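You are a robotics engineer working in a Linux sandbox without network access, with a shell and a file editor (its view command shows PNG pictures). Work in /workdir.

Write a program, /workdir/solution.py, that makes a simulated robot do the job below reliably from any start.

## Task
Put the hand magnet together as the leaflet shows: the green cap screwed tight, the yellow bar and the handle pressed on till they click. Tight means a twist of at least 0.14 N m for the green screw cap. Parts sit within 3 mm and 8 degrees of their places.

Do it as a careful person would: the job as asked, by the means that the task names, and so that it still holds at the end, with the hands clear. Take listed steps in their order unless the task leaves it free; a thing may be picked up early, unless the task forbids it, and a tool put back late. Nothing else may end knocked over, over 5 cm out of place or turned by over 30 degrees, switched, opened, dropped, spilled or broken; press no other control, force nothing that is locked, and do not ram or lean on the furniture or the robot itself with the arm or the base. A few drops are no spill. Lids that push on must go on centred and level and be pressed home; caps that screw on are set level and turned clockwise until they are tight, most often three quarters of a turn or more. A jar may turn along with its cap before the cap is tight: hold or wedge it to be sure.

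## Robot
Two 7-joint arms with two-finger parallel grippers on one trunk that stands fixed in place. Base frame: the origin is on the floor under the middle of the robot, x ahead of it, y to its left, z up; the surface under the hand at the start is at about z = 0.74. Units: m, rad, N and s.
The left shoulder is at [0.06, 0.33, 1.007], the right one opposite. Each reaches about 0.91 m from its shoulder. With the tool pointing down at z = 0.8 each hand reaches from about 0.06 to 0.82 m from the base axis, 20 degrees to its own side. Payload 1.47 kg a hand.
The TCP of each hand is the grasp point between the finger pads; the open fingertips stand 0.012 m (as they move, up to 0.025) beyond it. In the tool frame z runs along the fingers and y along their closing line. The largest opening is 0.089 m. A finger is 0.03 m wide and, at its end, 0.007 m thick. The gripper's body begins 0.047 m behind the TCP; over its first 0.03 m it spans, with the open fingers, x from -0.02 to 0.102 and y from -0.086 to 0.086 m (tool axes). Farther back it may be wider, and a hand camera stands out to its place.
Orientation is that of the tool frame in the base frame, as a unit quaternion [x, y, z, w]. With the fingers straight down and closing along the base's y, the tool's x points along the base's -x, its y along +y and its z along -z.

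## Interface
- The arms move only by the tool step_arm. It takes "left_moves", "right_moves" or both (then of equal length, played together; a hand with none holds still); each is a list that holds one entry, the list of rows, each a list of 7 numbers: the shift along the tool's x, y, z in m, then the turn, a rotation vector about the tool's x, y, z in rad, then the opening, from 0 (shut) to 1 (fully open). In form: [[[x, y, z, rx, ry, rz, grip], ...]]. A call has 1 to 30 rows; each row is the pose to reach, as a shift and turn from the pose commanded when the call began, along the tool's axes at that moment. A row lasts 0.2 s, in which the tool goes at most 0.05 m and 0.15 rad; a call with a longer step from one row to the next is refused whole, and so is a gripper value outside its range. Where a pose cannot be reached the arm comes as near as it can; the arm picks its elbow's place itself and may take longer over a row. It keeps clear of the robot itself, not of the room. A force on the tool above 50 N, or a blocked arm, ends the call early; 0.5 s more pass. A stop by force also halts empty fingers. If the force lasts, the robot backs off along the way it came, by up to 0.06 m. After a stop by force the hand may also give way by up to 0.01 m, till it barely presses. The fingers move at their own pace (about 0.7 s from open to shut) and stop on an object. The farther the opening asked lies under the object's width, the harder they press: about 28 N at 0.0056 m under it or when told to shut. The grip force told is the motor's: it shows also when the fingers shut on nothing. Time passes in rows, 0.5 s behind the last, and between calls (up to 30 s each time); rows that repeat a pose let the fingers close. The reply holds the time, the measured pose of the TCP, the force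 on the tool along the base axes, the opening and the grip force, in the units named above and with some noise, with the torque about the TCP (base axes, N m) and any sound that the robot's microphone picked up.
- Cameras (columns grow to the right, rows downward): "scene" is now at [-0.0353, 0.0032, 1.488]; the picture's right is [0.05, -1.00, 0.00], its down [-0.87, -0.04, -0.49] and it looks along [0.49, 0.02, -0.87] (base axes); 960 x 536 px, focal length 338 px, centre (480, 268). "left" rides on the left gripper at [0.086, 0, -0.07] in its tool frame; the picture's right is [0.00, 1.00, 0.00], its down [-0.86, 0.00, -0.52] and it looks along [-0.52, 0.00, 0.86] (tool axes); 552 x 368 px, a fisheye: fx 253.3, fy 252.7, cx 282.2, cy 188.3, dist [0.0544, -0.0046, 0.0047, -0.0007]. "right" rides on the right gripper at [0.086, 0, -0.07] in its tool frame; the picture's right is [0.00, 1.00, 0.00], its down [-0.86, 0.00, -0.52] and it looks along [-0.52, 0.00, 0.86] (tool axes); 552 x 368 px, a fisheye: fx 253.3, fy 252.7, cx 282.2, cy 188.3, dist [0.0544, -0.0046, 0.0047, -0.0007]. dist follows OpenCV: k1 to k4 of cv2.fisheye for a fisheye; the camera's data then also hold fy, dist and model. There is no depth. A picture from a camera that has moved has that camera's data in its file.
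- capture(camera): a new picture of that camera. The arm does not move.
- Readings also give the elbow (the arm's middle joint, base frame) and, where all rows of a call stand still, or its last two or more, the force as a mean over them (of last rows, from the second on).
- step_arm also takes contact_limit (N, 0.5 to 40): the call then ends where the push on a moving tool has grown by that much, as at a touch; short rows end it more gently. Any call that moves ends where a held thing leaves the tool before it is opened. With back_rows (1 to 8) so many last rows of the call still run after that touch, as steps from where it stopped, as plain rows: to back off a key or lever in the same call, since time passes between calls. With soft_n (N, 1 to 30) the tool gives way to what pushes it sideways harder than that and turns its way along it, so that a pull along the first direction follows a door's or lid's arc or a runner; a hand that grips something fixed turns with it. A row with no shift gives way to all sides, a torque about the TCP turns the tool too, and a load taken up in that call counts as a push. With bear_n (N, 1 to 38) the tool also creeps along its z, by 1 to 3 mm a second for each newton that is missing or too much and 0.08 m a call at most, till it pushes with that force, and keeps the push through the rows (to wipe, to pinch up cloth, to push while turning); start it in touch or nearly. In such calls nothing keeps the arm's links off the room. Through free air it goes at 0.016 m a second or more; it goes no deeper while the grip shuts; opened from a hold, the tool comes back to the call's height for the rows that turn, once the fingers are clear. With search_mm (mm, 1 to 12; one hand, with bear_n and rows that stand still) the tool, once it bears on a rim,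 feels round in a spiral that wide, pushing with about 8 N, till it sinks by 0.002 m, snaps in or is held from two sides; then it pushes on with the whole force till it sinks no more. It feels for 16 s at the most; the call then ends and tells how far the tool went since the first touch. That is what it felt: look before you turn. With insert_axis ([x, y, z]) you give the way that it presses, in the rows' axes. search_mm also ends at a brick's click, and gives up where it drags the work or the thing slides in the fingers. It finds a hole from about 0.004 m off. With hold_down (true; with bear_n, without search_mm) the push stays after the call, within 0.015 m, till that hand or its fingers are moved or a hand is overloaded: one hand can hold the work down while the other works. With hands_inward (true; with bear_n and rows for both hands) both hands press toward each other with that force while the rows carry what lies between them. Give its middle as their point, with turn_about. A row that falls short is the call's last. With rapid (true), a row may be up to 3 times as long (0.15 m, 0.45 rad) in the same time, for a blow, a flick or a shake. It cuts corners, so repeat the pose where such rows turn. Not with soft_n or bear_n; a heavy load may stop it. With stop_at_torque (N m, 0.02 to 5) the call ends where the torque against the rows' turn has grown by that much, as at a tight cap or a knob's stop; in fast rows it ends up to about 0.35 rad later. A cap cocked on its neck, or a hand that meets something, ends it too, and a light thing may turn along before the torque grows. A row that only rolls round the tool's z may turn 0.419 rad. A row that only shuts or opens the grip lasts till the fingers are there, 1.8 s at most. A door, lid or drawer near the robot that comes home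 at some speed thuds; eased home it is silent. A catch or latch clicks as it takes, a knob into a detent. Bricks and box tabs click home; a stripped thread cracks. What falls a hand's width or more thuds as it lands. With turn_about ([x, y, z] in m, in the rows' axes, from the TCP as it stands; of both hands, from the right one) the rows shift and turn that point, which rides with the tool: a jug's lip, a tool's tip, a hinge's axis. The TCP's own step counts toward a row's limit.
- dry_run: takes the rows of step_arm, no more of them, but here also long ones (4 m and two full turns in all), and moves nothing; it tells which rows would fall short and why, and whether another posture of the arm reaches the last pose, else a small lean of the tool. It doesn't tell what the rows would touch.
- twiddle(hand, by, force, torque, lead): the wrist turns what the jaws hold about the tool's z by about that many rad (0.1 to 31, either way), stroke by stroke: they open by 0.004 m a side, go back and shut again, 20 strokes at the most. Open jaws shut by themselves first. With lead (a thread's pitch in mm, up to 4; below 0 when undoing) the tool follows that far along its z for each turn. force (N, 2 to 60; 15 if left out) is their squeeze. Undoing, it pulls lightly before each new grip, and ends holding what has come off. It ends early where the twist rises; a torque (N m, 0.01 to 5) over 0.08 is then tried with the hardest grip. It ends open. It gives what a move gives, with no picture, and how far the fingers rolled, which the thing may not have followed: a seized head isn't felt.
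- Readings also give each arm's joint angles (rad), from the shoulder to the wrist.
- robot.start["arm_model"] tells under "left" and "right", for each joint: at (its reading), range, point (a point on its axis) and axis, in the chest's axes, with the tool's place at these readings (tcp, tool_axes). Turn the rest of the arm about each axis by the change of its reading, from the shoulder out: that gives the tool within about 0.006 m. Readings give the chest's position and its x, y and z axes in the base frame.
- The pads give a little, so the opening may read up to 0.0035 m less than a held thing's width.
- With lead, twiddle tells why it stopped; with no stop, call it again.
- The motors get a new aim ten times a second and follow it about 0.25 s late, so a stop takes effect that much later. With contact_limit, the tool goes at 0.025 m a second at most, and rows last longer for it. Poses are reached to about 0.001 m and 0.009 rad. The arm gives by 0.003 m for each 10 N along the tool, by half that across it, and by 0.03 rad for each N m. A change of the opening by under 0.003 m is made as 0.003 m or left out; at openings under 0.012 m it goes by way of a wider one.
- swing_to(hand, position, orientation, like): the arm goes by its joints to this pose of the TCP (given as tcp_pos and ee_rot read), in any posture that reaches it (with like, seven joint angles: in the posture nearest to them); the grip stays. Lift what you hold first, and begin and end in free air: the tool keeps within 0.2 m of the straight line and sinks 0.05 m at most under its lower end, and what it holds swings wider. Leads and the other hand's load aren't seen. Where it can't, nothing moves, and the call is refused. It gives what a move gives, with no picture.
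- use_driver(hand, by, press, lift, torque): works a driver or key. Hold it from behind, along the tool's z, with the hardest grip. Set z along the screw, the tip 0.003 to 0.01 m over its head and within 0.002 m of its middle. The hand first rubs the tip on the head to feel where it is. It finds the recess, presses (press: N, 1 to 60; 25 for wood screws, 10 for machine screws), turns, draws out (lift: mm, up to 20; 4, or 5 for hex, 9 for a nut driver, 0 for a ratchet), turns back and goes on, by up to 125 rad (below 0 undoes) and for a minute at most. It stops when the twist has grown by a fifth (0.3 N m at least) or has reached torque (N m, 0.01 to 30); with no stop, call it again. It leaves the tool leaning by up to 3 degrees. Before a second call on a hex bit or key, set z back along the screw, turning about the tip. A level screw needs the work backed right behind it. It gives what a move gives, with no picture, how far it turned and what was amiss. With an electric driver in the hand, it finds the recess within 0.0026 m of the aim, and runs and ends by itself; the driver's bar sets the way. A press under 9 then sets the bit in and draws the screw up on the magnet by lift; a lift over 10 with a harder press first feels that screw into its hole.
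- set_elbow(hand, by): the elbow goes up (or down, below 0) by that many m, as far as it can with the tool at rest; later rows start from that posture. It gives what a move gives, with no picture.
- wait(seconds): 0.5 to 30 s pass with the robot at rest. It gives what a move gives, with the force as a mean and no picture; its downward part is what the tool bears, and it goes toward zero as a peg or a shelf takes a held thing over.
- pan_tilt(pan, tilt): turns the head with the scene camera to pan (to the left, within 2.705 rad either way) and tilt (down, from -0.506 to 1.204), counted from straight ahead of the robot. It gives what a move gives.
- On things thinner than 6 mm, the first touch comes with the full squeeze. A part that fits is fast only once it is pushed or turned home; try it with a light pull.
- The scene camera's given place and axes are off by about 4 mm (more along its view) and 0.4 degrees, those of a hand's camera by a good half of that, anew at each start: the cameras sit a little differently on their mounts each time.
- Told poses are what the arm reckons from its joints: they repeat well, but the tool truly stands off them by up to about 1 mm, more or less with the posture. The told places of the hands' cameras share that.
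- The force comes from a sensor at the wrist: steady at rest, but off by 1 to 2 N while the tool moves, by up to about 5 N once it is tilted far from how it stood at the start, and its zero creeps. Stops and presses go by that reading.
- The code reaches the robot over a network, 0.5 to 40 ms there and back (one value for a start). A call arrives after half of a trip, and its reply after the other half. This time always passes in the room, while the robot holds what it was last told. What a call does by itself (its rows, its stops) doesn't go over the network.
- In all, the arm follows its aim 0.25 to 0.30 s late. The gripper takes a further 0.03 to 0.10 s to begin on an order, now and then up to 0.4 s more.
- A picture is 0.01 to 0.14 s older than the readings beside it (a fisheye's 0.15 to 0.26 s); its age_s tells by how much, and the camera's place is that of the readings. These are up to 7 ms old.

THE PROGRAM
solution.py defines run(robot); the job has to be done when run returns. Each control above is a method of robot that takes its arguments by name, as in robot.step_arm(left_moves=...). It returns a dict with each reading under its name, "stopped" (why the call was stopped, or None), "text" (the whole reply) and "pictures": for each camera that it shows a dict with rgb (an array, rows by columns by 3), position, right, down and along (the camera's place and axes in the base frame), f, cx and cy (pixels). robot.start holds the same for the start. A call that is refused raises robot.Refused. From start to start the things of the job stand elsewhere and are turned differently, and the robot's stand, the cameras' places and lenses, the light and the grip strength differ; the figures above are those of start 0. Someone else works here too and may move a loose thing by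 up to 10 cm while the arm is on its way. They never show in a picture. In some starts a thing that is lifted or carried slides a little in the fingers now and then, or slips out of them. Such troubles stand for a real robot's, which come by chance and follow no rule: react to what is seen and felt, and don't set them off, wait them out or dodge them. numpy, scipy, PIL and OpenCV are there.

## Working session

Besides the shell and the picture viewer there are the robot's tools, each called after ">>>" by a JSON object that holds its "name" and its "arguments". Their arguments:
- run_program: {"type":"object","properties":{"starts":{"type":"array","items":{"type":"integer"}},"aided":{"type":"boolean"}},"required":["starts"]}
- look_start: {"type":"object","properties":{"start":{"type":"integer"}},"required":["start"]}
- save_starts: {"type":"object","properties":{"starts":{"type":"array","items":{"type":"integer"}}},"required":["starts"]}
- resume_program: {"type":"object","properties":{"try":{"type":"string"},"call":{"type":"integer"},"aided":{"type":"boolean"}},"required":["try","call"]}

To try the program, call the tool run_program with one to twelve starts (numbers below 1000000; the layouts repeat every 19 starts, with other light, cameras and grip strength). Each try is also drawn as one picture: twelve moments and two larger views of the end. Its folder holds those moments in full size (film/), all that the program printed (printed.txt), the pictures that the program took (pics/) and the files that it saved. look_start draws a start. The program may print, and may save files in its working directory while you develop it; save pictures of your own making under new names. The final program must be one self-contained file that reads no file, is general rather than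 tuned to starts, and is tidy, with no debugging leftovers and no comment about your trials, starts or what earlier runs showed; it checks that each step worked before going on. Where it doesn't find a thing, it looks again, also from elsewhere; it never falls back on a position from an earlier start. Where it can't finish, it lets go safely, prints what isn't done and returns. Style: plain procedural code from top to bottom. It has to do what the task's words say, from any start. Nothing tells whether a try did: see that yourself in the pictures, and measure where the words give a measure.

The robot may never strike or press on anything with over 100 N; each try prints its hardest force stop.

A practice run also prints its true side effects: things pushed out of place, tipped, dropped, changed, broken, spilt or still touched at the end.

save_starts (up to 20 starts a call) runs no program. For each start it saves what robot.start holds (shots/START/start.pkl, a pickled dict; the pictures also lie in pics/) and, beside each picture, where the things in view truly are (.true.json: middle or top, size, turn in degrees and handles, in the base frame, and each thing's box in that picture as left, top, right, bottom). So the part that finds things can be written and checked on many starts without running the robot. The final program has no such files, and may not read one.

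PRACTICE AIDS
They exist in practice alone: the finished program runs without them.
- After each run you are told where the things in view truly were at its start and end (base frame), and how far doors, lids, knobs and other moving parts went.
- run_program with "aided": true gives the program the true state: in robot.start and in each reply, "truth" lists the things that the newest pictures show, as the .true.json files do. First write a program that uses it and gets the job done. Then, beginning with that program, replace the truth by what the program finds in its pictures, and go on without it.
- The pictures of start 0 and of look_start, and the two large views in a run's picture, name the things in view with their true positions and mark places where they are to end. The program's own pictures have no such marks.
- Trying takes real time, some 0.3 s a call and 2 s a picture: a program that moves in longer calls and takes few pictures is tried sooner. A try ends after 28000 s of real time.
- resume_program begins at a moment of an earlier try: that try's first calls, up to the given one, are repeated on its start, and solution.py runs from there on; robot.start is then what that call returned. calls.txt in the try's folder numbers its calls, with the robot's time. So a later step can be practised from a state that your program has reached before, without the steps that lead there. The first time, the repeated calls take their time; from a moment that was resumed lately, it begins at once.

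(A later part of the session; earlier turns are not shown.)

```bash
cd /workdir && python digest.py 042 | cut -c1-1500
```

```text
--- 81 layout 5
   s:cap.78 s:han.72 s:rod.80 s:bar.68 s:mag.89 s:buf.77 s:spr.61
   ROD@37 [l 0/0] t788 sit.64
   MAGNET@65 [l 0/0] t826 ring1.0/0.0/-1.72
   BUFFER@90 [r 0/0] t827 ring1.0/0.0/-0.86
   SPRING@118 [r 15/75] t827 sit.70
   CAP@146 [l 8/15] s:cap.80 [l 1/15] hand0.26/0.70 replan2 t806 sit.74 cap815./0.5 TQ cap811.2/0.1
   BAR@240 [l 0/90 aside] s:bar.68 [r 0/90] t856 t857 t856 t857 t857 t857 t851 sit.61 h-90 h-0 SNAP17
   HANDLE@361 [r 15/90] t806 sit.67 h-60 h-1 SNAP17 END1059s
--- 82 layout 6
   s:cap.84 s:han.60 s:rod.83 s:bar.65 s:mag.86 s:buf.84 s:spr.75
   ROD@39 [r 0/0] t788 sit.58
   MAGNET@64 [r 0/0] t827 ring1.0/0.0/-1.62
   BUFFER@89 [r 0/0] t827 ring1.0/0.0/-0.83
   SPRING@114 [l 0/0] t826 sit.68
   CAP@143 [r 0/0] t807 sit.71 cap815./1.0 TQ cap811.1/1.4
   BAR@206 [r 15/105] t857 t857 t851 sit.65 h15 h-0 SNAP24
   HANDLE@268 [r 17/90] t805 sit.69 h29 h0 SNAP31 END903s
--- 83 layout 7
   s:cap.83 s:han.67 s:rod.82 s:bar.71 s:mag.83 s:buf.84 s:spr.60
   ROD@35 [r 0/0] t789 sit.49
   MAGNET@60 [l 0/0] goal.27 t858 goal.26 t858 goal.27 t858 goal.22 t858 goal.25 t858 goal.25 t858 goal.23 t858 goal.22 t858 goal.23 t858 goal.24 t858 goal.23 t858 goal.22 t858 goal.23 t858 goal.25 t858 s:mag.84 [l 0/0] goal.26 t858 goal.25 t859 goal.24 t858 goal.20 t858 goal.23 t858 goal.23 t858 goal.21 t859 goal.25 t858 goal.26 t858 goal.18 t858 goal.22 t858 goal.19 t858 goal.23 t858 goal.25 t858 s:mag.84 [l 0/0] goal.24 t859 goal.26 t859 goal.24 t858 goal.23 t859 goal.23 t858 goal.26 t858 goal.26 t858 goal.26 t858 goal.20 t858 goal.23 t858 goal.21 t858 goal.22 t858 goal.27 t858 goal.26 t858 s:mag.83 [l 0/0] goal.25 t858 goal.24 t858 goal.25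 t858 goal.23 t858 goal.23 t858 goal.19 t859 goal.23 t858 goal.20 t859 goal.26 t858 goal.25 t858 goal.24 t858 goal.24 t858 goal.27 t859 goal.24 t858 s:mag.84 [l 0/0] goal.22 t858 goal.24 t858 goal.23 t858 goal.25 t858 goal.18 t858 goal.26 t858 goal.23 t858 goal.21 t858 goal.24 t858 goal.24 t858 goal.28 t858 goal.25 t858 goal.26 t858 goal.21 t858 s:mag.84 [l 0/0] goal.24 t858 goal.28 t858 goal.20 t859 goal.23 t858 goal.25 t858 goal.23 t858 goal.26 t858 goal.25 t858 goal.25 t858 goal.22 t858 goal.24 t858 goal.22 t858 goal.23 t858 goal.23 t858 s:mag.83 [l 0/0] goal.23 t859 goal.23 t858 goal.20 t859 goal.21 t858 goal.26 t858 goal.27 t858 goal.23 t859 goal.22 RuntimeError: END1760s
--- 84 layout 8
   s:cap.81 s:han.60 s:rod.83 s:bar.62 s:mag.82 s:buf.81 s:spr.65
   ROD@37 [r 0/0] t789 sit.52
   MAGNET@62 [l 0/0] t826 ring1.0/0.0/-1.83
   BUFFER@90 [l 21/15] t827 ring1.0/0.0/-0.78
   SPRING@115 [l 0/0] t826 sit.59
   CAP@141 [r 0/0] goal.35 t813 sit.71 cap814.4/0.8 TQ cap811.7/0.3
   BAR@205 [r 0/90 aside] s:bar.61 [l 0/90] t856 t857 t851 sit.65 h90 h0 SNAP17
   HANDLE@299 [r 14/90] t806 sit.65 h75 h-0 SNAP17 END971s
--- 85 layout 9
   s:cap.85 s:han.60 s:rod.75 s:bar.63 s:mag.87 s:buf.83 s:spr.64
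   ROD@36 [l 53/45] t789 sit.54
   MAGNET@65 [l 0/0] t826 ring1.0/0.0/-1.98
   BUFFER@90 [l 0/0] t826 ring1.0/0.0/-0.82
   SPRING@115 [l 0/0] t826 sit.65
   CAP@141 [r 0/0] t807 sit.72 cap815.1/1.5 TQ cap811.5/0.9
   BAR@205 [r 0/90] t850 sit.62 h15 h0 SNAP24
   HANDLE@254 [r 8/100] goal.16 t805 sit.72 h-1 SNAP31 END876s
--- 86 layout 10
   s:cap.81 s:han.70 s:rod.74 s:bar.59 s:mag.83 s:buf.75 s:spr.69
   ROD@37 [l 0/0] t788 sit.47
   MAGNET@64 [l 0/0] goal.32 t827 ring1.0/0.0/-2.01
   BUFFER@89 [l 0/0] t827 ring1.0/0.0/-0.83
   SPRING@114 [l 0/0] t827 sit.50
   CAP@140 [l 0/0] goal.38 t807 sit.66 cap814.7/0.5 TQ cap810.8/0.5
   BAR@201 [l 0/90] t850 sit.53 h-30 h0 SNAP24
   HANDLE@248 [r 3/100] t806 sit.70 h-2 SNAP24 END844s
--- 87 layout 11
   s:cap.76 s:han.62 s:rod.68 s:bar.73 s:mag.83 s:buf.79 s:spr.61
   ROD@37 [l 54/45] t789 sit.54
   MAGNET@66 [l 0/0] t826 ring1.0/0.0/-1.75
   BUFFER@91 [r 0/0] t827 ring1.0/0.0/-0.73
   SPRING@118 [r 0/0] hand0.38/0.38 t826 sit.60
   CAP@144 [r 0/0] t808 sit.68 cap814.7/0.6 TQ cap811./1.2
   BAR@205 [r 25/45] goal.37 t847 sit.59 h15 h1 SNAP24
   HANDLE@253 [l 8/90] t819 t818 t807 sit.70 h60 h0 SNAP31 END930s
--- 88 layout 12
   s:cap.85 s:han.25 s:rod.86 s:bar.70 s:mag.85 s:buf.76 s:spr.73
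   ROD@36 s:han.68 s:han.71 [l 0/0] t788 sit.56
   MAGNET@93 [l 3/15] t827 ring1.0/0.0/-1.72
   BUFFER@119 [l 0/0] t826 ring1.0/0.0/-0.72
   SPRING@144 [l 0/0] t826 sit.60
   CAP@170 [r 0/0] t811 sit.73 cap815./0.4 TQ cap810.9/0.3
   BAR@234 [l 0/90 aside] s:bar.68 [l 0/90] t857 t857 t852 sit.61 h-30 h-0 SNAP17
   HANDLE@335 [l 8/100] t819 t818 t807 sit.67 h14 h-0 SNAP24 END1072s
--- 89 layout 13
   s:cap.75 s:han.16 s:rod.74 s:bar.59 s:mag.83 s:buf.91 s:spr.51
   ROD@35 s:han.61 s:han.68 [l 0/0] t788 sit.40
   MAGNET@91 [l 0/0] t827 ring1.0/0.0/-1.76
   BUFFER@116 [r 0/0] t827 ring0.8/0.0/-0.72
   SPRING@144 [l 0/0] t826 sit.56
   CAP@172 [r 0/0] there.04 s:cap.76 [r 0/0] t807 sit.61 cap815./0.7 TQ cap811.2/0.0
   BAR@255 [l 0/90] t851 sit.59 h-31 h0 SNAP24
   HANDLE@306 [r 29/120 aside] s:han.68 [r 3/100] goal.14 t805 sit.68 h-14 h-1 SNAP24 END1024s
--- 90 layout 14
   s:cap.71 s:han.63 s:rod.85 s:bar.54 s:mag.87 s:buf.81 s:spr.62
   ROD@36 [l 0/0] t788 sit.65
   MAGNET@63 [l 0/0] t827 ring1.0/0.0/-1.87
   BUFFER@88 [l 0/0] t827 ring1.0/0.0/-0.79
   SPRING@113 [l 5/15] hand0.43/0.43 t860 hand0.42/0.42 t859 hand0.38/0.38 t860 hand0.39/0.39 t859 t860 t859 hand0.40/0.40 t859 t859 hand0.43/0.43 t859 hand0.39/0.39 t859 hand0.42/0.42 t859 t859 hand0.43/0.43 t860 hand0.43/0.43 t835 sit.58
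   CAP@228 [r 11/0] t846 goal.34 t846 goal.37 t847 t811 sit.62 cap814.2/10.1 TQ cap811.2/1.4
   BAR@312 [r 4/75] hand0.48/0.74 replan2 t849 sit.58 h2 SNAP24
   HANDLE@353 [r 3/100] t805 sit.63 h-14 h-0 SNAP24 END1098s
--- 91 layout 15
   s:cap.81 s:han.70 s:rod.78 s:bar.65 s:mag.84 s:buf.78 s:spr.65
   ROD@36 [l 0/0] t789 sit.52
   MAGNET@64 [l 0/0] goal.38 t826 ring1.0/0.0/-1.79
   BUFFER@89 [l 11/45] hand0.52/0.64 replan1 goal.31 t849 goal.35 t849 goal.32 t827 ring1.0/0.0/-0.93
   SPRING@135 [l 0/0] hand0.39/0.57 t827 sit.55
   CAP@161 [l 0/0] t811 sit.69 cap814.8/1.1 TQ cap811./0.9
   BAR@222 [r 8/75] hand0.59/0.77 replan3 goal.35 t849 sit.59 h16 h1 SNAP17
   HANDLE@275 [r 3/100] hand0.37/0.59 t805 sit.69 h-1 SNAP17 END901s
--- 92 layout 16
   s:cap.76 s:han.64 s:rod.79 s:bar.61 s:mag.85 s:buf.79 s:spr.54
   ROD@36 [l 0/0] STOP(in row 4 (left hand): the held thing left the tool; the commanded pose) LOST s:rod.48 [l 49/45] hand0.51/0.62 t789 sit.53
   MAGNET@89 [l 0/0] goal.38 t826 ring1.0/0.0/-1.72
   BUFFER@114 [l 0/0] t827 ring1.0/0.0/-0.58
   SPRING@139 [r 0/0] hand0.31/0.31 t826 sit.60
   CAP@167 [r 0/0] t812 sit.69 cap814.4/0.1 TQ cap810.4/0.2
   BAR@228 [r 0/90] t850 sit.66 h15 h1 SNAP17
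   HANDLE@276 [r 3/100] hand0.29/0.55 t807 sit.67 h2 SNAP24 END882s
```

```bash
cd /workdir && sed -n '1,140p' runs/042_start83/log.txt | cut -c1-230
```

```text
    #1 3s swing_to left  [ 219.9  550.  1019.7] F [-0.2, -0.2, 0.2] T [0.02, -0.01, 0.0] w 0.0888 0.1   [-0.5 -0.8 -0.3  2.5 -0.2  1.4 -2.3]
    #2 6s swing_to right  [ 219.6 -549.5 1019.8] F [0.2, 0.1, 0.2] T [0.0, 0.02, 0.0] w 0.0888 0.1   [-0.5 -0.8 -0.3  2.5 -0.2  1.4 -2.3]
    #5 9s step_arm left  [ 219.9  550.  1019.7] F [-0.1, 0.0, -0.1] T [0.0, -0.02, 0.0] w 0.0201 0.2   
    #6 12s swing_to left  [ 386.7  401.9 1010.5] F [-0.5, 0.0, -0.2] T [0.0, -0.06, -0.01] w 0.0201 0.0   [-0.  -0.5 -0.2  2.4 -0.1  1.3  0. ]
    #7 16s swing_to left  [413.  141.4 974. ] F [-0.3, -0.1, 0.0] T [0.0, -0.04, -0.01] w 0.0201 0.1   [ 0.4 -0.2  0.   2.3  0.   1.1  2.3]
    #8 17s step_arm left  [412.5 141.6 930.2] F [-0.1, -0.2, 0.1] T [0.03, -0.02, 0.0] w 0.0201 0.0   
    #11 21s step_arm left  [412.4 141.3 930.1] F [-0.2, -0.2, 0.3] T [0.03, -0.02, 0.02] w 0.0201 0.1   
    #14 25s step_arm left  [412.3 141.7 930. ] F [-0.1, -0.1, 0.2] T [0.0, 0.0, 0.0] w 0.0201 0.1   
    #17 29s step_arm left  [412.3 141.5 930. ] F [-0.1, -0.2, 0.0] T [0.02, -0.01, 0.0] w 0.0201 0.1   
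  view 0 left drift [-0.49 -0.75 -0.86] [ 0.08 -0.15  0.05] board 0.70 n 420
  view 1 left drift [0.86 0.07 0.01] [-0.03  0.25  0.  ] board 0.68 n 552
  view 2 left drift [ 0.57  1.01 -0.09] [-0.16  0.16  0.09] board 0.72 n 277
  view 3 left drift [0.36 0.42 0.18] [-0.07  0.14 -0.06] board 0.74 n 590
    #20 32s step_arm left  [411.9 142.1 973.7] F [-0.2, 0.2, 0.0] T [-0.03, -0.03, -0.01] w 0.0201 0.0   
    #21 35s swing_to left  [ 218.4  549.4 1019.6] F [-0.5, 0.2, -0.4] T [-0.05, -0.04, 0.0] w 0.0201 0.1   [-0.5 -0.8 -0.3  2.5 -0.2  1.4 -2.3]
    #22 36s step_arm right  [ 219.9 -549.6 1020.1] F [-0.2, -0.3, 0.3] T [0.04, -0.04, 0.0] w 0.0195 0.1   
    #23 38s swing_to right  [ 408.5 -168.7  973.7] F [-0.3, 0.1, 0.7] T [-0.02, -0.05, -0.01] w 0.0195 0.0   [ 0.5 -0.3 -0.   2.3 -0.   1.1 -2.3]
    #24 39s step_arm right  [ 408.5 -169.5  929.7] F [0.3, 0.2, 0.6] T [-0.04, 0.04, -0.01] w 0.0195 0.1   
    #27 44s step_arm right  [ 408.8 -169.5  929.7] F [-0.1, 0.0, 0.4] T [-0.02, -0.02, -0.01] w 0.0195 0.2   
    #30 48s step_arm right  [ 408.7 -169.4  929.9] F [0.1, 0.0, 0.2] T [0.01, 0.01, 0.0] w 0.0195 0.1   
    #33 52s step_arm right  [ 408.6 -169.5  929.7] F [0.1, 0.3, 0.2] T [-0.05, 0.0, -0.01] w 0.0195 0.0   
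  view 4 right drift [-1.7   0.15  0.03] [ 0.08 -0.13  0.02] board 0.78 n 638
  view 5 right drift [-0.89  0.2  -0.03] [0.07 0.07 0.  ] board 0.72 n 235
  view 6 right drift [-0.75  0.24  0.11] [0.09 0.14 0.04] board 0.74 n 570
  view 7 right drift [-1.77  0.89  0.06] [-0.11 -0.13 -0.01] board 0.76 n 438
search 0.83 cap [ 519.  -139.7  757.1] tilt 0.0 yaw -100.3 
search 0.67 handle [ 432.7 -126.7  769.1] tilt 102.7 yaw 123.5 
search 0.82 rod [376.5   6.8 800.5] tilt 0.0 yaw 8.9 
search 0.71 bar [ 314.3 -141.1  747.9] tilt 90.0 yaw -165.4 
search 0.83 magnet [374.9  96.8 755.3] tilt 0.0 yaw -77.5 
search 0.84 buffer [408.3 -53.3 753.4] tilt 0.0 yaw 41.1 
search 0.60 spring [367.7 186.5 766.3] tilt 0.0 yaw -135.2 
===== rod after call 35 real 224s
PLAN rod right merit 21.7 pick lean 0 place lean 0 cam up -0.00 heading 345 open 0.024 depth 12.0 aside -0.0 hold 0.094 low 0.752 [ 0.74  0.05  0.07  2.18 -0.    0.91 -0.12] [ 0.6   0.22  0.03  1.84 -0.01  1.09  0.11]
    #36 84s step_arm right  [ 408.7 -169.6  929.7] F [-0.1, 0.1, 0.2] T [-0.03, -0.02, -0.01] w 0.0238 0.1   
    #37 88s swing_to right  [378.5   5.9 907.8] F [0.0, -0.3, 0.3] T [0.03, -0.01, -0.01] w 0.0238 0.0   [ 0.5  0.1  0.4  2.2 -0.   0.9 -0.1]
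    #38 89s step_arm right  [378.    6.2 901.2] F [0.0, 0.2, 0.0] T [-0.04, 0.01, 0.0] w 0.0238 0.1   
  view 8 right drift [-0.84  0.29  0.11] [0.06 0.01 0.06] board 0.75 n 395
neighbour magnet 0.81
there 0.76 rod [376.2   6.4 800.5] tilt 0.1 yaw 8.9 
    #41 94s step_arm right {'contact_limit': 4} [377.2   6.  855. ] F [-0.2, 0.0, 0.3] T [-0.01, -0.04, -0.01] w 0.0238 0.0   
  view 9 right drift [-0.94  0.24  0.28] [0.07 0.01 0.07] board 0.76 n 370
neighbour magnet 0.82
neighbour buffer 0.74
there 0.76 rod [376.3   6.5 800.9] tilt 0.2 yaw 8.9 
    #44 96s step_arm right  [377.2   5.9 855.1] F [0.1, 0.0, 0.2] T [-0.01, 0.01, 0.0] w 0.0238 0.0   
    #45 97s step_arm right  [377.1   6.  855.1] F [0.0, 0.1, 0.1] T [-0.02, -0.01, 0.0] w 0.0079 27.6   
    #46 99s step_arm right  [376.6   5.6 955.4] F [-0.1, -0.2, -1.1] T [0.01, -0.02, -0.01] w 0.0079 27.7   
    #47 100s swing_to right  [464.6 -34.8 954.7] F [-0.5, 0.1, -0.4] T [-0.03, -0.08, 0.0] w 0.0079 28.0   [ 0.6  0.1  0.1  1.9 -0.   1.1  0.1]
    #48 101s step_arm right  [464.2 -34.7 942.5] F [-0.1, -0.5, -0.5] T [0.06, -0.01, 0.0] w 0.0079 27.9   
  view 10 right drift [-1.48 -0.11  0.38] [0.1  0.   0.01] board 0.74 n 507
in hand rod [0.73 0.73] [-0.1  0.1 -0.3][ 0.   0.4 -0. ]
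held rod [462.9 -34.9 889.4] tilt 0.3 yaw -15.1 
goal 0.78 can [488.9 -19.5 781.5] tilt 0.0 yaw -0.2 
    #51 104s step_arm right  [490.9 -19.1 943.2] F [-0.1, 0.1, -0.4] T [-0.03, -0.02, 0.0] w 0.0079 28.0   
    #52 104s step_arm right {'contact_limit': 4} [490.4 -19.3 934.2] F [0.1, 0.1, -0.6] T [-0.03, 0.02, 0.0] w 0.0079 28.0   
    #53 110s step_arm right {'contact_limit': 3} [490.3 -19.2 894.8] F [-0.1, -0.2, -0.1] T [0.03, -0.02, -0.01] w 0.0079 27.5   
thread rod 0.0 0.0 foot 0.7890 low 0.7520
    #54 115s step_arm right {'contact_limit': 3} [490.8 -19.  861.1] F [-0.1, 0.2, 0.4] T [-0.03, -0.03, 0.0] w 0.0079 27.8  stopped in row 19 (right hand): the force on the tool changed by as much as was asked; the commanded pose
    #55 116s step_arm right  [490.  -19.  860.9] F [-0.1, 0.1, 0.3] T [-0.03, -0.03, 0.0] w 0.0155 0.0   
    #56 117s step_arm right  [489.7 -19.3 905.6] F [-0.1, 0.2, 0.2] T [-0.03, -0.02, 0.0] w 0.0155 0.0   
    #57 119s step_arm right  [489.7 -19.3 905.8] F [0.2, 0.2, 0.4] T [-0.03, 0.03, -0.01] w 0.0663 0.1   
    #58 120s swing_to right  [490.7 -19.2 920.3] F [-0.2, 0.0, 0.0] T [-0.01, -0.03, -0.01] w 0.0663 0.1   [ 0.5  0.2  0.1  1.9 -0.   1.   0. ]
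  view 11 right drift [-0.89 -0.47  0.27] [ 0.18  0.1  -0.09] board 0.72 n 481
sitting 0.49 rod [487.3 -20.5 804.2] tilt 1.2 yaw -15.2 
===== magnet after call 60 real 285s
PLAN magnet left merit 19.8 pick lean 0 place lean 0 cam up -0.00 heading 240 open 0.054 depth 4.6 aside 0.0 hold 0.006 low 0.812 [ 0.61  0.    0.03  2.52 -0.    0.62  0.59] [ 0.65  0.31  0.04  1.76 -0.01  1.07 -0.1 ]
    #61 125s swing_to right  [ 458.5 -391.2 1013.1] F [0.0, 0.2, 0.0] T [-0.04, -0.01, -0.01] w 0.0663 0.0   [ 0.1 -0.3 -0.2  2.2 -0.1  1.2 -1.1]
    #62 128s swing_to right  [ 221.5 -549.4 1020.9] F [-0.4, -0.2, 0.3] T [0.01, -0.07, 0.0] w 0.0663 0.0   [-0.5 -0.8 -0.3  2.5 -0.2  1.4 -2.2]
    #63 129s step_arm left  [ 219.2  549.3 1019.9] F [0.0, 0.1, -0.2] T [-0.03, 0.0, 0.0] w 0.0541 0.1   
    #64 131s swing_to left  [393.  374.3 980.5] F [-0.3, 0.2, 0.1] T [-0.05, -0.04, -0.01] w 0.0541 0.1   [ 0.1 -0.5 -0.1  2.5 -0.1  1.2 -0.8]
    #65 134s swing_to left  [374.5  95.5 910.4] F [-0.2, 0.5, -0.1] T [-0.09, -0.02, -0.01] w 0.0541 0.0   [ 0.6 -0.2  0.1  2.4  0.   0.9  0.6]
    #66 135s step_arm left  [374.5  96.4 820.2] F [0.0, 0.3, -0.1] T [-0.05, 0.01, 0.0] w 0.0541 0.0   
  view 12 left drift [-0.27  1.09  0.81] [-0.1   0.14  0.07] board 0.75 n 204
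neighbour buffer 0.74
neighbour spring 0.51
there 0.82 magnet [374.3  96.7 755.1] tilt 0.0 yaw -77.5 
    #69 140s step_arm left {'contact_limit': 4} [374.8  96.  774.4] F [0.0, 0.4, -0.1] T [-0.06, 0.0, 0.0] w 0.0541 0.1   
  view 13 left drift [-0.09  1.    0.78] [-0.1   0.14  0.06] board 0.75 n 138
neighbour buffer 0.60
neighbour spring 0.46
there 0.76 magnet [374.3  96.7 755.3] tilt 0.0 yaw -77.5 
    #72 142s step_arm left  [374.5  95.8 774.5] F [-0.2, 0.3, 0.0] T [-0.06, -0.02, 0.0] w 0.0541 0.1   
    #73 144s step_arm left  [374.5  95.9 774.6] F [-0.1, 0.3, 0.0] T [0.0, -0.02, -0.01] w 0.038 27.7   
    #74 145s step_arm left  [373.4  96.1 913.8] F [-0.3, 0.4, -0.7] T [-0.07, -0.03, 0.0] w 0.038 28.1   
    #75 147s swing_to left  [488.9 -21.6 924.3] F [-0.4, 0.4, -0.9] T [-0.07, -0.04, -0.01] w 0.0376 28.0   [ 0.7  0.3  0.   1.8 -0.   1.1 -0.1]
  view 14 left drift [ 0.43 -0.08  0.08] [ 0.02  0.28 -0.04] board 0.69 n 492
in hand magnet [0.63 0.63] [0.2 1.4 0.1][ 0.  -0.2 -0. ]
held magnet [488.3 -22.2 904.6] tilt 0.4 yaw -120.1 
goal 0.27 rod [483.3 -23.6 807. ] tilt 0.0 yaw -15.2 
    #78 149s step_arm left  [483.9 -22.  925. ] F [0.0, 0.5, -0.9] T [-0.08, 0.01, -0.01] w 0.0376 27.9   
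    #79 151s step_arm left {'contact_limit': 4} [484.4 -22.1 899.5] F [-0.2, 0.1, -0.6] T [-0.03, -0.01, -0.01] w 0.0376 27.6   
    #80 154s step_arm left {'contact_limit': 3} [484.8 -22.4 884.6] F [-0.6, 0.3, 0.4] T [-0.03, -0.04, -0.02] w 0.0376 27.6  stopped in row 13 (left hand): the force on the tool changed by as much as was asked; the commanded pose
thread magnet 0.0 0.0 foot 0.8586 low 0.8125
    #81 156s step_arm left  [484.  -21.8 924.9] F [-0.2, 0.3, -0.5] T [-0.05, 0.0, -0.01] w 0.0376 28.2   
    #82 156s step_arm left  [466.    0.7 924.7] F [0.0, 0.6, -1.0] T [-0.06, 0.0, -0.01] w 0.0376 27.6   
  view 15 left drift [0.24 0.75 0.18] [-0.09  0.27  0.01] board 0.71 n 456
in hand magnet [0.65 0.65] [0.3 1.1 0.3][ 0.  -0.1 -0. ]
held magnet [465.6   0.3 904.6] tilt 0.2 yaw -120.2 
goal 0.26 rod [483.7 -23.2 807. ] tilt 0.0 yaw -15.2 
    #85 159s step_arm left  [484.5 -23.2 925.2] F [-0.6, 0.3, -0.5] T [-0.08, -0.09, 0.0] w 0.0376 28.1   
    #86 161s step_arm left {'contact_limit': 4} [484.9 -23.  899.9] F [-0.2, 0.0, -0.7] T [-0.02, -0.01, -0.01] w 0.0376 27.5   
    #87 164s step_arm left {'contact_limit': 3} [484.7 -23.1 884.7] F [-0.5, 0.5, 0.4] T [-0.06, -0.04, 0.0] w 0.0376 27.5  stopped in row 13 (left hand): the force on the tool changed by as much as was asked; the commanded pose n
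thread magnet 0.0 0.0 foot 0.8585 low 0.8125
    #88 165s step_arm left  [483.9 -22.7 924.8] F [-0.5, -0.2, -0.6] T [0.02, -0.06, -0.02] w 0.0376 27.9   
    #89 166s step_arm left  [466.3  -1.4 924. ] F [-0.3, 0.6, -1.0] T [-0.1, -0.02, 0.0] w 0.0376 28.1   
  view 16 left drift [ 0.22  0.57 -0.08] [-0.1   0.24 -0.  ] board 0.70 n 456
in hand magnet [0.64 0.64] [-0.   0.9 -0. ][ 0.  -0.1 -0. ]
held magnet [466.2  -1.7 904.2] tilt 0.2 yaw -120.2 
goal 0.27 rod [483.4 -22.8 807. ] tilt 0.0 yaw -15.2 
    #92 168s step_arm left  [485.  -24.4 925.5] F [-0.2, 0.4, -0.5] T [-0.08, -0.03, -0.01] w 0.0376 27.9   
    #93 170s step_arm left {'contact_limit': 4} [485.6 -24.2 900. ] F [-0.4, 0.4, -0.6] T [-0.07, -0.05, -0.01] w 0.0376 27.7   
    #94 173s step_arm left {'contact_limit': 3} [485.6 -24.6 884.6] F [-0.3, 0.7, 0.5] T [-0.07, -0.01, 0.01] w 0.0376 28.2  stopped in row 13 (left hand): the force on the tool changed by as much as was asked; the commanded pose 
thread magnet 0.0011 0.0 foot 0.8585 low 0.8125
    #95 174s step_arm left  [485.5 -23.9 925.2] F [-0.3, 0.7, -1.1] T [-0.12, -0.03, -0.01] w 0.0376 28.0   
    #96 175s step_arm left  [489.7 -19.8 924.9] F [-0.5, 0.3, -0.9] T [-0.05, -0.07, 0.0] w 0.0376 27.2   
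  view 17 left drift [ 0.14 -0.03  0.14] [-0.01  0.26 -0.01] board 0.69 n 494
in hand magnet [0.61 0.61] [0.3 1.1 0.2][ 0.  -0.2 -0. ]
held magnet [489.  -20.9 904.9] tilt 0.4 yaw -120.2 
goal 0.22 rod [484.1 -22.8 807. ] tilt 0.0 yaw -15.2 
    #99 177s step_arm left  [483.4 -21.3 924.9] F [-0.2, 0.1, -0.6] T [-0.03, -0.02, -0.01] w 0.0376 28.1   
    #100 179s step_arm left {'contact_limit': 4} [483.3 -21.1 899.8] F [-0.7, 0.3, -0.6] T [-0.05, -0.09, 0.01] w 0.0376 27.5   
    #101 182s step_arm left {'contact_limit': 3} [483.8 -21.7 884.7] F [-0.4, 0.6, 0.1] T [-0.09, -0.04, -0.01] w 0.0376 27.7  stopped in row 13 (left hand): the force on the tool changed by as much as was asked; the commanded pos
thread magnet -0.0011 0.0 foot 0.8586 low 0.8125
    #102 183s step_arm left  [483.5 -21.5 925.3] F [-0.4, 0.2, -1.3] T [-0.03, -0.05, 0.0] w 0.0376 28.0   
    #103 184s step_arm left  [466.4   0.  924.4] F [-0.4, 0.2, -1.0] T [-0.05, -0.06, 0.0] w 0.0376 27.9   
  view 18 left drift [0.34 0.77 0.06] [-0.1   0.26  0.02] board 0.70 n 459
in hand magnet [0.63 0.63] [0.3 1.  0.2][ 0.  -0.3 -0. ]
held magnet [466.3   0.  904.5] tilt 0.3 yaw -120.2 
goal 0.25 rod [483.2 -22.8 807. ] tilt 0.0 yaw -15.2 
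    #106 187s step_arm left  [485.4 -22.5 924.6] F [-0.1, 0.4, -1.0] T [-0.07, 0.0, -0.01] w 0.0376 27.9   
    #107 188s step_arm left {'contact_limit': 4} [485.1 -22.3 899.6] F [-0.5, 0.5, -0.7] T [-0.09, -0.06, -0.01] w 0.0376 27.5   
    #108 192s step_arm left {'contact_limit': 3} [485.3 -22.6 884.5] F [-0.5, 0.6, 0.4] T [-0.09, -0.04, 0.0] w 0.0376 28.2  stopped in row 13 (left hand): the force on the tool changed by as much as was asked; the commanded pose 
thread magnet 0.0 0.0011 foot 0.8583 low 0.8125
    #109 193s step_arm left  [484.8 -22.  924.9] F [-0.7, 0.2, -1.1] T [-0.05, -0.08, -0.01] w 0.0376 27.3   
    #110 194s step_arm left  [466.6  -0.4 925.1] F [-0.3, 0.8, -1.2] T [-0.11, -0.03, -0.01] w 0.0376 28.4   
  view 19 left drift [0.27 0.8  0.01] [-0.08  0.28  0.03] board 0.70 n 455
in hand magnet [0.65 0.65] [0.2 1.3 0.1][ 0.  -0.3 -0. ]
held magnet [466.2  -0.7 904.6] tilt 0.4 yaw -120.2 
goal 0.25 rod [483.3 -22.9 807. ] tilt 0.0 yaw -15.2 
```

```bash
cd /workdir && cat vw.py dev.py | head -120; cat src/30_vision.py
```

```text
# vw.py RUN_startS idx [idx...] [z=zoom] -> v.png overlays of logged views
from dev import *
def getviews(run):
    V=pickle.load(open(f'/workdir/runs/{run}/views.pkl','rb'))
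    for v in V:
        p=v['shot'][0]; v['shot']=(dict(p,rgb=cv2.imdecode(p['rgb'],1)),*v['shot'][1:])
    return V
def mk(v):
    w=make_view(*v['shot'],v['fix']); w['pose']=v['pose']; where.clear(); where.update(v['where']); add_colours(w,where['board']); return w
if __name__=='__main__':
    V=getviews(sys.argv[1]); ims=[]; crop=[int(a[2:]) for a in sys.argv if a.startswith('c=')]
    for i in [int(a) for a in sys.argv[2:] if '=' not in a]:
        v=V[i]; w=mk(v); items=[carry(T,in_sight(w,MODELS[n],T,bench(n))[0]) for tag,n,T in v['marks']]
        if crop: im=draw(w,items,zoom=520/crop[0],size=crop[0],at=None if sum(map(len,items)) else v['shot'][1][:3,3])
        else: im=draw(w,items+[carry(where['board'],in_sight(w,MODELS['board'],where['board'],bench('board')[1:])[0])],zoom=1.4)
        ims.append(label(im,'%d '%i+' '.join(t+' '+n for t,n,_ in v['marks'])))
    sheet(ims,min(len(ims),3 if crop else 2))
import glob,pickle,sys,time
exec('\n'.join(open(f).read() for f in sorted(glob.glob('/workdir/src/*.py'))+['/workdir/dev_hooks.py']))
log=print
np.set_printoptions(precision=2,suppress=True,linewidth=200)
def toolpose(v):
    T=np.eye(4); T[:3,:3]=Rotation.from_quat(v['quat']).as_matrix(); T[:3,3]=v['tcp']; return T
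def load(s,fix=None,run='011'):
    V=pickle.load(open(f'/workdir/runs/{run}_start{s}/views.pkl','rb')); out=[]
    for v in V:
        w=make_view(v['pic']) if v['hand']=='scene' else make_view(v['pic'],toolpose(v),v['w'],fix[v['hand']] if fix else np.eye(4))
        w.update(tag=v['tag'],hand=v['hand'],raw=v); out.append(w)
    return out,{t['name']:t for v in V for t in v['truth']}
def draw(view,items,zoom=3,size=None,at=None,mask=False):
    """items: list of point arrays (base frame)"""
    px=[project(view,p) for p in items if len(p)]
    im=np.ascontiguousarray(np.uint8(view['rgb'])[:,:,::-1])
    if mask: im[view["free"]<.5]//=2
    if size:
        c=project(view,np.array(at)) if at is not None else np.vstack(px).mean(0); o=np.round(c-size/2)
        im=cv2.warpAffine(im,np.float32([[1,0,-o[0]],[0,1,-o[1]]]),(size,size))
    else: o=np.zeros(2)
    im=cv2.resize(im,None,fx=zoom,fy=zoom,interpolation=cv2.INTER_CUBIC)
    for k,P in enumerate(px):
        for u in ((P-o+.5)*zoom-.5): cv2.circle(im,(int(round(u[0])),int(round(u[1]))),1 if zoom>2.5 else 0,[(0,0,255),(255,0,0),(255,0,255),(0,255,255)][k%4],-1)
    return im
def sheet(ims,n,name='v.png'):
    ims=list(ims)
    while len(ims)%n: ims.append(ims[0]*0)
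    cv2.imwrite('/workdir/'+name,np.vstack([np.hstack(ims[i:i+n]) for i in range(0,len(ims),n)]))
def label(im,t): cv2.putText(im,t,(3,14),0,0.45,(0,0,255),1); return im
NAMES=dict(cap='green screw cap',handle='bow handle',rod='brass pull rod',bar='yellow release bar',magnet='ring magnet',buffer='buffer ring',spring='return spring',can='magnet can',board='magnet work board')
MID=dict(cap=.008,handle=.0572,rod=.052,bar=.010,magnet=.006,buffer=.0045,spring=.0165,can=.031)
def err(n,P,T):
    t=T[NAMES[n]]; e=(carry(P,MID[n]*Z)-t['centre'])*1e3; tilt=np.degrees(np.arccos(P[2,2]))
    return e,tilt-t['tilt']
def register(v,B):
    B1=fit(MODELS['board'],B,[v],reaches=(4,3,2,1.5,1),slack=(.002,)*3+(.008,)*3)
    v['pose']=B@np.linalg.inv(B1)@v['pose']; add_colours(v,B)
# ---------------------------------------------------------------- pictures

def project(view, points):
    """Pixel columns and rows of points in the base frame."""
    x, y, z = np.moveaxis((points - view["pose"][:3, 3]) @ view["pose"][:3, :3], -1, 0)
    scale = 1 / np.maximum(z, 1e-3)
    if view["dist"] is not None:
        radius = np.hypot(x, y) + 1e-12
        angle = np.arctan2(radius, z)
        scale = angle * np.polyval([*view["dist"][::-1], 1], np.minimum(angle, 1.5) ** 2) / radius
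    return np.stack([x * scale, y * scale], -1) * view["focal"] + view["centre"]


def sample(image, pixels):
    pixels = np.float32(pixels)
    return cv2.remap(image, pixels[..., 0], pixels[..., 1], cv2.INTER_LINEAR)


def make_view(picture, tool=None, width=None, fix=np.eye(4)):
    """A picture with its camera, its colour gradients and the mask of what it shows of the bench."""
    camera = frame(*(picture[key] for key in ("right", "down", "along", "position")))
    camera = pose(camera[:3, 3], turn_of(camera))
    rgb = cv2.GaussianBlur(np.float32(picture["rgb"]), (0, 0), 0.6)
    level = cv2.GaussianBlur(rgb.mean(2), (0, 0), 3)[..., None] + 40
    view = dict(pose=camera @ fix, rgb=rgb, dist=picture.get("dist"),
                focal=np.array([picture["f"], picture.get("fy", picture["f"])]),
                centre=np.array([picture["cx"], picture["cy"]]),
                gx=cv2.Scharr(rgb, -1, 1, 0) / 32 / level, gy=cv2.Scharr(rgb, -1, 0, 1) / 32 / level)
    free = np.zeros(rgb.shape[:2], np.float32)
    free[3:-3, 3:-3] = 1
    if tool is not None:
        rows, columns = np.indices(free.shape)
        free *= np.hypot(columns - picture["cx"], rows - picture["cy"]) < 1.1 * picture["f"]
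        for solid in placed(fingers(width) + hand_body(width)[:3], tool):
            hull = cv2.convexHull(np.int32(project(view, skin([solid], 0.01)).round()))
            cv2.fillConvexPoly(free, hull, 0)
    view["free"] = cv2.erode(free, np.ones((7, 7)))
    return view


def visible_edges(edges, distance, eye):
    """Those points of an outline that are seen from the eye, with their directions."""
    points, along, radius = edges[:, :3], edges[:, 3:6], edges[:, 6:]
    away = points - eye
    away -= along * (away * along).sum(1, keepdims=True)
    sine = np.minimum(abs(radius) / np.linalg.norm(away, axis=1, keepdims=True), 1)
    away = unit(away)
    points = points + radius * np.sqrt(1 - sine ** 2) * np.cross(along, away) - abs(radius) * sine * away
    ray, travelled, seen = unit(eye - points), np.zeros(len(points)), np.ones(len(points), bool)
    for step in 0.0007 * 1.25 ** np.arange(15):
        gap = distance(points + ray * travelled[:, None])
        seen &= gap > -0.0002
        travelled += np.maximum(gap, step)
    return points[seen], along[seen]


def match_edges(view, points, along, reach):
    """For edge points of a model: how their pixels move across the edge when they move, how
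    many pixels off the picture's edge lies, and how well it matches (0 to 1)."""
    pixels = project(view, points)
    slope = (project(view, points[:, None] + 1e-4 * np.eye(3)) - pixels[:, None]) / 1e-4
    tangent = unit((slope * along[..., None]).sum(1))
    normal = tangent[:, ::-1] * [1, -1]
    offsets = np.arange(-2.5 * reach - 1, 2.5 * reach + 1.1, 0.5)
    line = pixels[:, None] + offsets[:, None] * normal[:, None]
    gx, gy = sample(view["gx"], line), sample(view["gy"], line)
    nx, ny = np.float32(normal.T)[..., None, None]
    across = np.sqrt(((gx * nx + gy * ny) ** 2).sum(2))
    strength = np.maximum(across - np.sqrt(((gx * ny - gy * nx) ** 2).sum(2)), 0)[:, 1:-1] ** 2
    before, here, after = across[:, :-2], across[:, 1:-1], across[:, 2:]
    offsets = offsets[1:-1] + 0.25 * (after - before) / np.maximum(2 * here - before - after, 1e-6)
    match = (strength / (strength + 0.04 ** 2) * ((here > before) & (here >= after))
             * np.exp(-0.5 * (offsets / reach) ** 2))
    best = np.arange(len(points)), match.argmax(1)
    return (slope * normal[:, None]).sum(2), np.where(match[best] > 0, offsets[best], 0), match[best]


def in_sight(view, model, T, cover=()):
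    """The model's edge points that this view shows when it stands at T, in the model's frame."""
    eye = carry(np.linalg.inv(T), view["pose"][:3, 3])
    solids = model["solids"] + placed(cover, np.linalg.inv(T))
    points, along = visible_edges(model["edges"], distance_to(solids), eye)
    free = sample(view["free"], project(view, carry(T, points))[None])[0] > 0.5 if len(points) else []
    return points[free], along[free]


def edge_equations(view, points, along, reach):
    """Weighted rows that tie a shift and a turn about the base origin to the edges' offsets."""
    if not len(points):
        return np.zeros((0, 6)), np.zeros(0)
    slope, offset, match = match_edges(view, points, along, reach)
    weight = np.sqrt(match)
    return np.c_[slope, np.cross(points, slope)] * weight[:, None], offset * weight


def about(T):
    """Turns a shift and turn along T's own axes into one about the base origin."""
    R = T[:3, :3]
    return np.block([[R, np.cross(T[:3, 3], R.T).T], [np.zeros((3, 3)), R]])


def fit(model, T, views, slack, cover=(), axes=None, reaches=(4, 3, 2, 1.5, 1)):
    """The pose near T at which the model's edges lie on those of the pictures. slack is how
    far it may be expected to shift along and turn about the given axes (else its own)."""
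    axes = T if axes is None else axes
    stiffness, moved, own = np.diag(1 / np.square(slack)), np.zeros(6), np.linalg.inv(axes) @ T
    stiffness[3:, 3:] += 1e8 * model["round"] * np.outer(own[:3, 2], own[:3, 2])
    for reach in reaches:
        seen = [(view, *in_sight(view, model, T, cover)) for view in views]
        for _ in range(2):
            rows = [edge_equations(view, carry(T, points), along @ T[:3, :3].T, reach)
                    for view, points, along in seen]
            A, b = np.vstack([A for A, _ in rows]) @ about(axes), np.concatenate([b for _, b in rows])
            step = np.linalg.solve(A.T @ A + stiffness, A.T @ b - stiffness @ moved)
            axes, moved = axes @ pose(step[:3], step[3:]), moved + step
            T = axes @ own
    return T


def calibrate(board, views, pivot):
    """Fits the board's pose and the error in a camera's mounting to views taken while the
    hand turned about the upright through the pivot."""
    stiffness = np.diag(1 / np.square([0.01, 0.01, 1e-5, 0.003, 0.003, 0.05] + [0.003] * 3 + [0.005] * 3))
    fix = np.eye(4)
    for reach in np.repeat((10, 7, 5, 3, 2, 1.5, 1), 3):
        H, g = stiffness.copy(), -stiffness @ np.r_[np.zeros(6), fix[:3, 3], turn_of(fix)]
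        for view in views:
            view = dict(view, pose=view["pose"] @ fix)
            points, along = in_sight(view, MODELS["board"], board)
            A, b = edge_equations(view, carry(board, points), along @ board[:3, :3].T, reach)
            A = np.c_[A @ about(pose(pivot)), -A @ about(view["pose"])]
            H, g = H + A.T @ A, g + A.T @ b
        step = np.linalg.solve(H, g)
        board, fix = pose(pivot + step[:3], step[3:6]) @ pose(-pivot) @ board, fix @ pose(step[6:9], step[9:])
    return board, fix


def edge_score(model, T, views, cover=()):
    """The share of the model's visible outline that the pictures bear out."""
    matches = [np.zeros(10)]
    for view in views:
        points, along = in_sight(view, model, T, cover)
        if len(points):
            matches.append(match_edges(view, carry(T, points), along @ T[:3, :3].T, 1)[2])
    return np.concatenate(matches).mean()


def ramp(x, start, end):
    return np.clip((x - start) / (end - start), 0, 1)


def add_colours(view, board):
    """Maps of how much each pixel has each part's colour, judged against the board's wood."""
    pixels = project(view, carry(board, skin([box((-110, -270, 0), (110, 270, 0))], 0.01)))[None]
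    shown = sample(view["free"], pixels) > 0.5
    wood = np.median(sample(view["rgb"], pixels)[shown], 0) if shown.sum() > 50 else (158, 130, 92)
    red, light, blue = np.moveaxis(np.log((view["rgb"] + 4) / (np.float32(wood) + 4)), -1, 0)
    around = np.float32(cv2.medianBlur(np.uint8(view["rgb"]), 61))
    change = np.log((view["rgb"] + 4) / (around + 4))
    green = ramp(red - light, -0.35, -0.55)
    grey = ramp(blue - light, 0.08, 0.2) * (1 - green)
    odd = ramp(np.linalg.norm(change, axis=2), 0.08, 0.25)
    view["colours"] = dict(green=green, yellow=ramp(blue - light, -0.2, -0.45),
                           dark=grey * ramp(light, -0.15, -0.4), grey=grey * odd,
                           light=grey * odd * ramp(light, -0.2, 0.15), brightness=light)


def uncovered(view, solids):
    """The mask of what a view shows beside these solids."""
    mask = view["free"].copy()
    for solid in solids:
        if solid.get("ground"):
            continue
        points = skin([solid], 0.01)
        if ((points - view["pose"][:3, 3]) @ view["pose"][:3, 2]).min() > 0:
            cv2.fillConvexPoly(mask, cv2.convexHull(np.int32(project(view, points).round())), 0)
    return cv2.erode(mask, np.ones((3, 3)))


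def colour_share(layers, points):
    """The mean of a colour map over the views that show each point."""
    total = sum(sample(layer, project(view, points)) for view, layer in layers)
    return total[..., 0] / (total[..., 1] + 0.2)


def colour_layers(model, views, cover):
    masks = [uncovered(view, cover) for view in views]
    return [(view, np.dstack([view["colours"][model["colour"]] * mask, mask])) for view, mask in zip(views, masks)]


def judge(model, T, layers, cover):
    """How well a part at T agrees with the pictures' edges and colours, and whether it could rest there."""
    gap = distance_to(cover)(carry(T, model["skin"])).min()
    tint = colour_share(layers, carry(T, model["core"])[None]).mean()
    return (edge_score(model, T, [view for view, _ in layers], cover) * ramp(tint, 0, model["tint"])
            * ramp(gap, -0.008, -0.002) * ramp(gap, 0.009, 0.003))


def polish(model, T, layers, cover, rounds):
    """Fits a part from T and from poses scattered round the best so far; gives score and pose."""
    views, random = [view for view, _ in layers], np.random.default_rng(0)
    swing = min(0.25, 0.012 / model["extent"])
    best, start = (0.0, T), T
    for _ in range(rounds):
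        T = fit(model, start, views, (0.01, 0.01, 0.01, 0.2, 0.2, 0.2), cover)
        best = max(best, (judge(model, T, layers, cover), T), key=first)
        start = (best[1] @ pose(model["middle"] + random.normal(0, 0.002, 3), random.normal(0, swing, 3))
                 @ pose(-model["middle"]))
    return best


def best_layers(layers, point):
    """The nearest few of the views that show this point."""
    return sorted(layers, key=lambda layer: np.linalg.norm(layer[0]["pose"][:3, 3] - point)
                  - sample(layer[1], project(layer[0], point)[None, None])[0, 0, 1])[:4]


def search(model, views, spots, cover):
    """Looks for a part over a grid of spots on the bench; gives score and pose of the best find."""
    layers = colour_layers(model, views, cover)
    shares = [np.float32(colour_share(layers, spots + height * Z)) for height in (0.004, 0.014)]
    contrast = np.max([cv2.GaussianBlur(share, (0, 0), 1.5) - cv2.GaussianBlur(share, (0, 0), 8)
                       for share in shares], 0)
    finds = [(0.0, np.eye(4), layers)]
    while contrast.max() > 0.06 and len(finds) < 40:
        place = spots.reshape(-1, 3)[contrast.argmax()]
        away = np.linalg.norm(spots - place, axis=2)
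        contrast[away < 0.025] = 0
        near, close, guesses = spots[away < model["size"]], best_layers(layers, place + 0.01 * Z), []
        for rest in model["rests"]:
            score = (colour_share(close, near[:, None] + carry(rest, model["core"])).mean(1)
                     - 0.5 * colour_share(close, near[:, None] + carry(rest, model["halo"])).mean(1))
            guesses.append((score.max(), pose(near[score.argmax()]) @ rest))
        guesses.sort(key=first, reverse=True)
        for _ in range(4):
            if guesses:
                T = guesses[0][1]
                finds.append((*polish(model, T, close, cover, 1), close))
                guesses = [guess for guess in guesses if guess[1][:3, 2] @ T[:3, 2] < 0.8]
    finds.sort(key=first, reverse=True)
    score, T, close = max(((*polish(model, T, close, cover, 6), close) for _, T, close in finds[:3]), key=first)
    overturned = T @ pose(model["middle"]) @ turned(X, 180) @ pose(-model["middle"])
    return max((score, T), polish(model, overturned, close, cover, 3), key=first)


def grid(xs, ys, z):
    return np.stack(np.meshgrid(xs, ys, [z]), -1)[:, :, 0]


def board_in(view):
    """The pose of the work board in a picture of the whole bench: a patch of wood of its size."""
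    spots = grid(np.arange(0.1, 1.0, 0.005), np.arange(-0.7, 0.7, 0.005), BOARD_Z)
    rgb = sample(view["rgb"], project(view, spots)) + 4
    warmth = np.log(rgb[..., 0] / rgb[..., 2])
    wood, finds = np.float32(ramp(warmth - np.percentile(warmth, 40), 0.15, 0.35)), []
    patch = grid(*[np.arange(-70, 71) * 0.005] * 2, 0)
    for heading in range(-30, 31, 2):
        beyond = (abs(carry(turned(Z, -heading), patch)) - BOARD[0]["half"])[..., :2].max(2)
        inner, rim = beyond < 0, abs(beyond - 0.015) < 0.015
        match = cv2.filter2D(wood, -1, inner / inner.sum() - rim / rim.sum())
        finds.append((match.max(), pose(spots.reshape(-1, 3)[match.argmax()]) @ turned(Z, heading)))
    return fit(MODELS["board"], max(finds, key=first)[1], [view], (0.01, 0.01, 1e-6, 1e-6, 1e-6, 0.05))
```

```bash
cd /workdir && export OMP_NUM_THREADS=1 && python vw.py 042_start83 11 14 15 c=150
```

```text
(no output)
```

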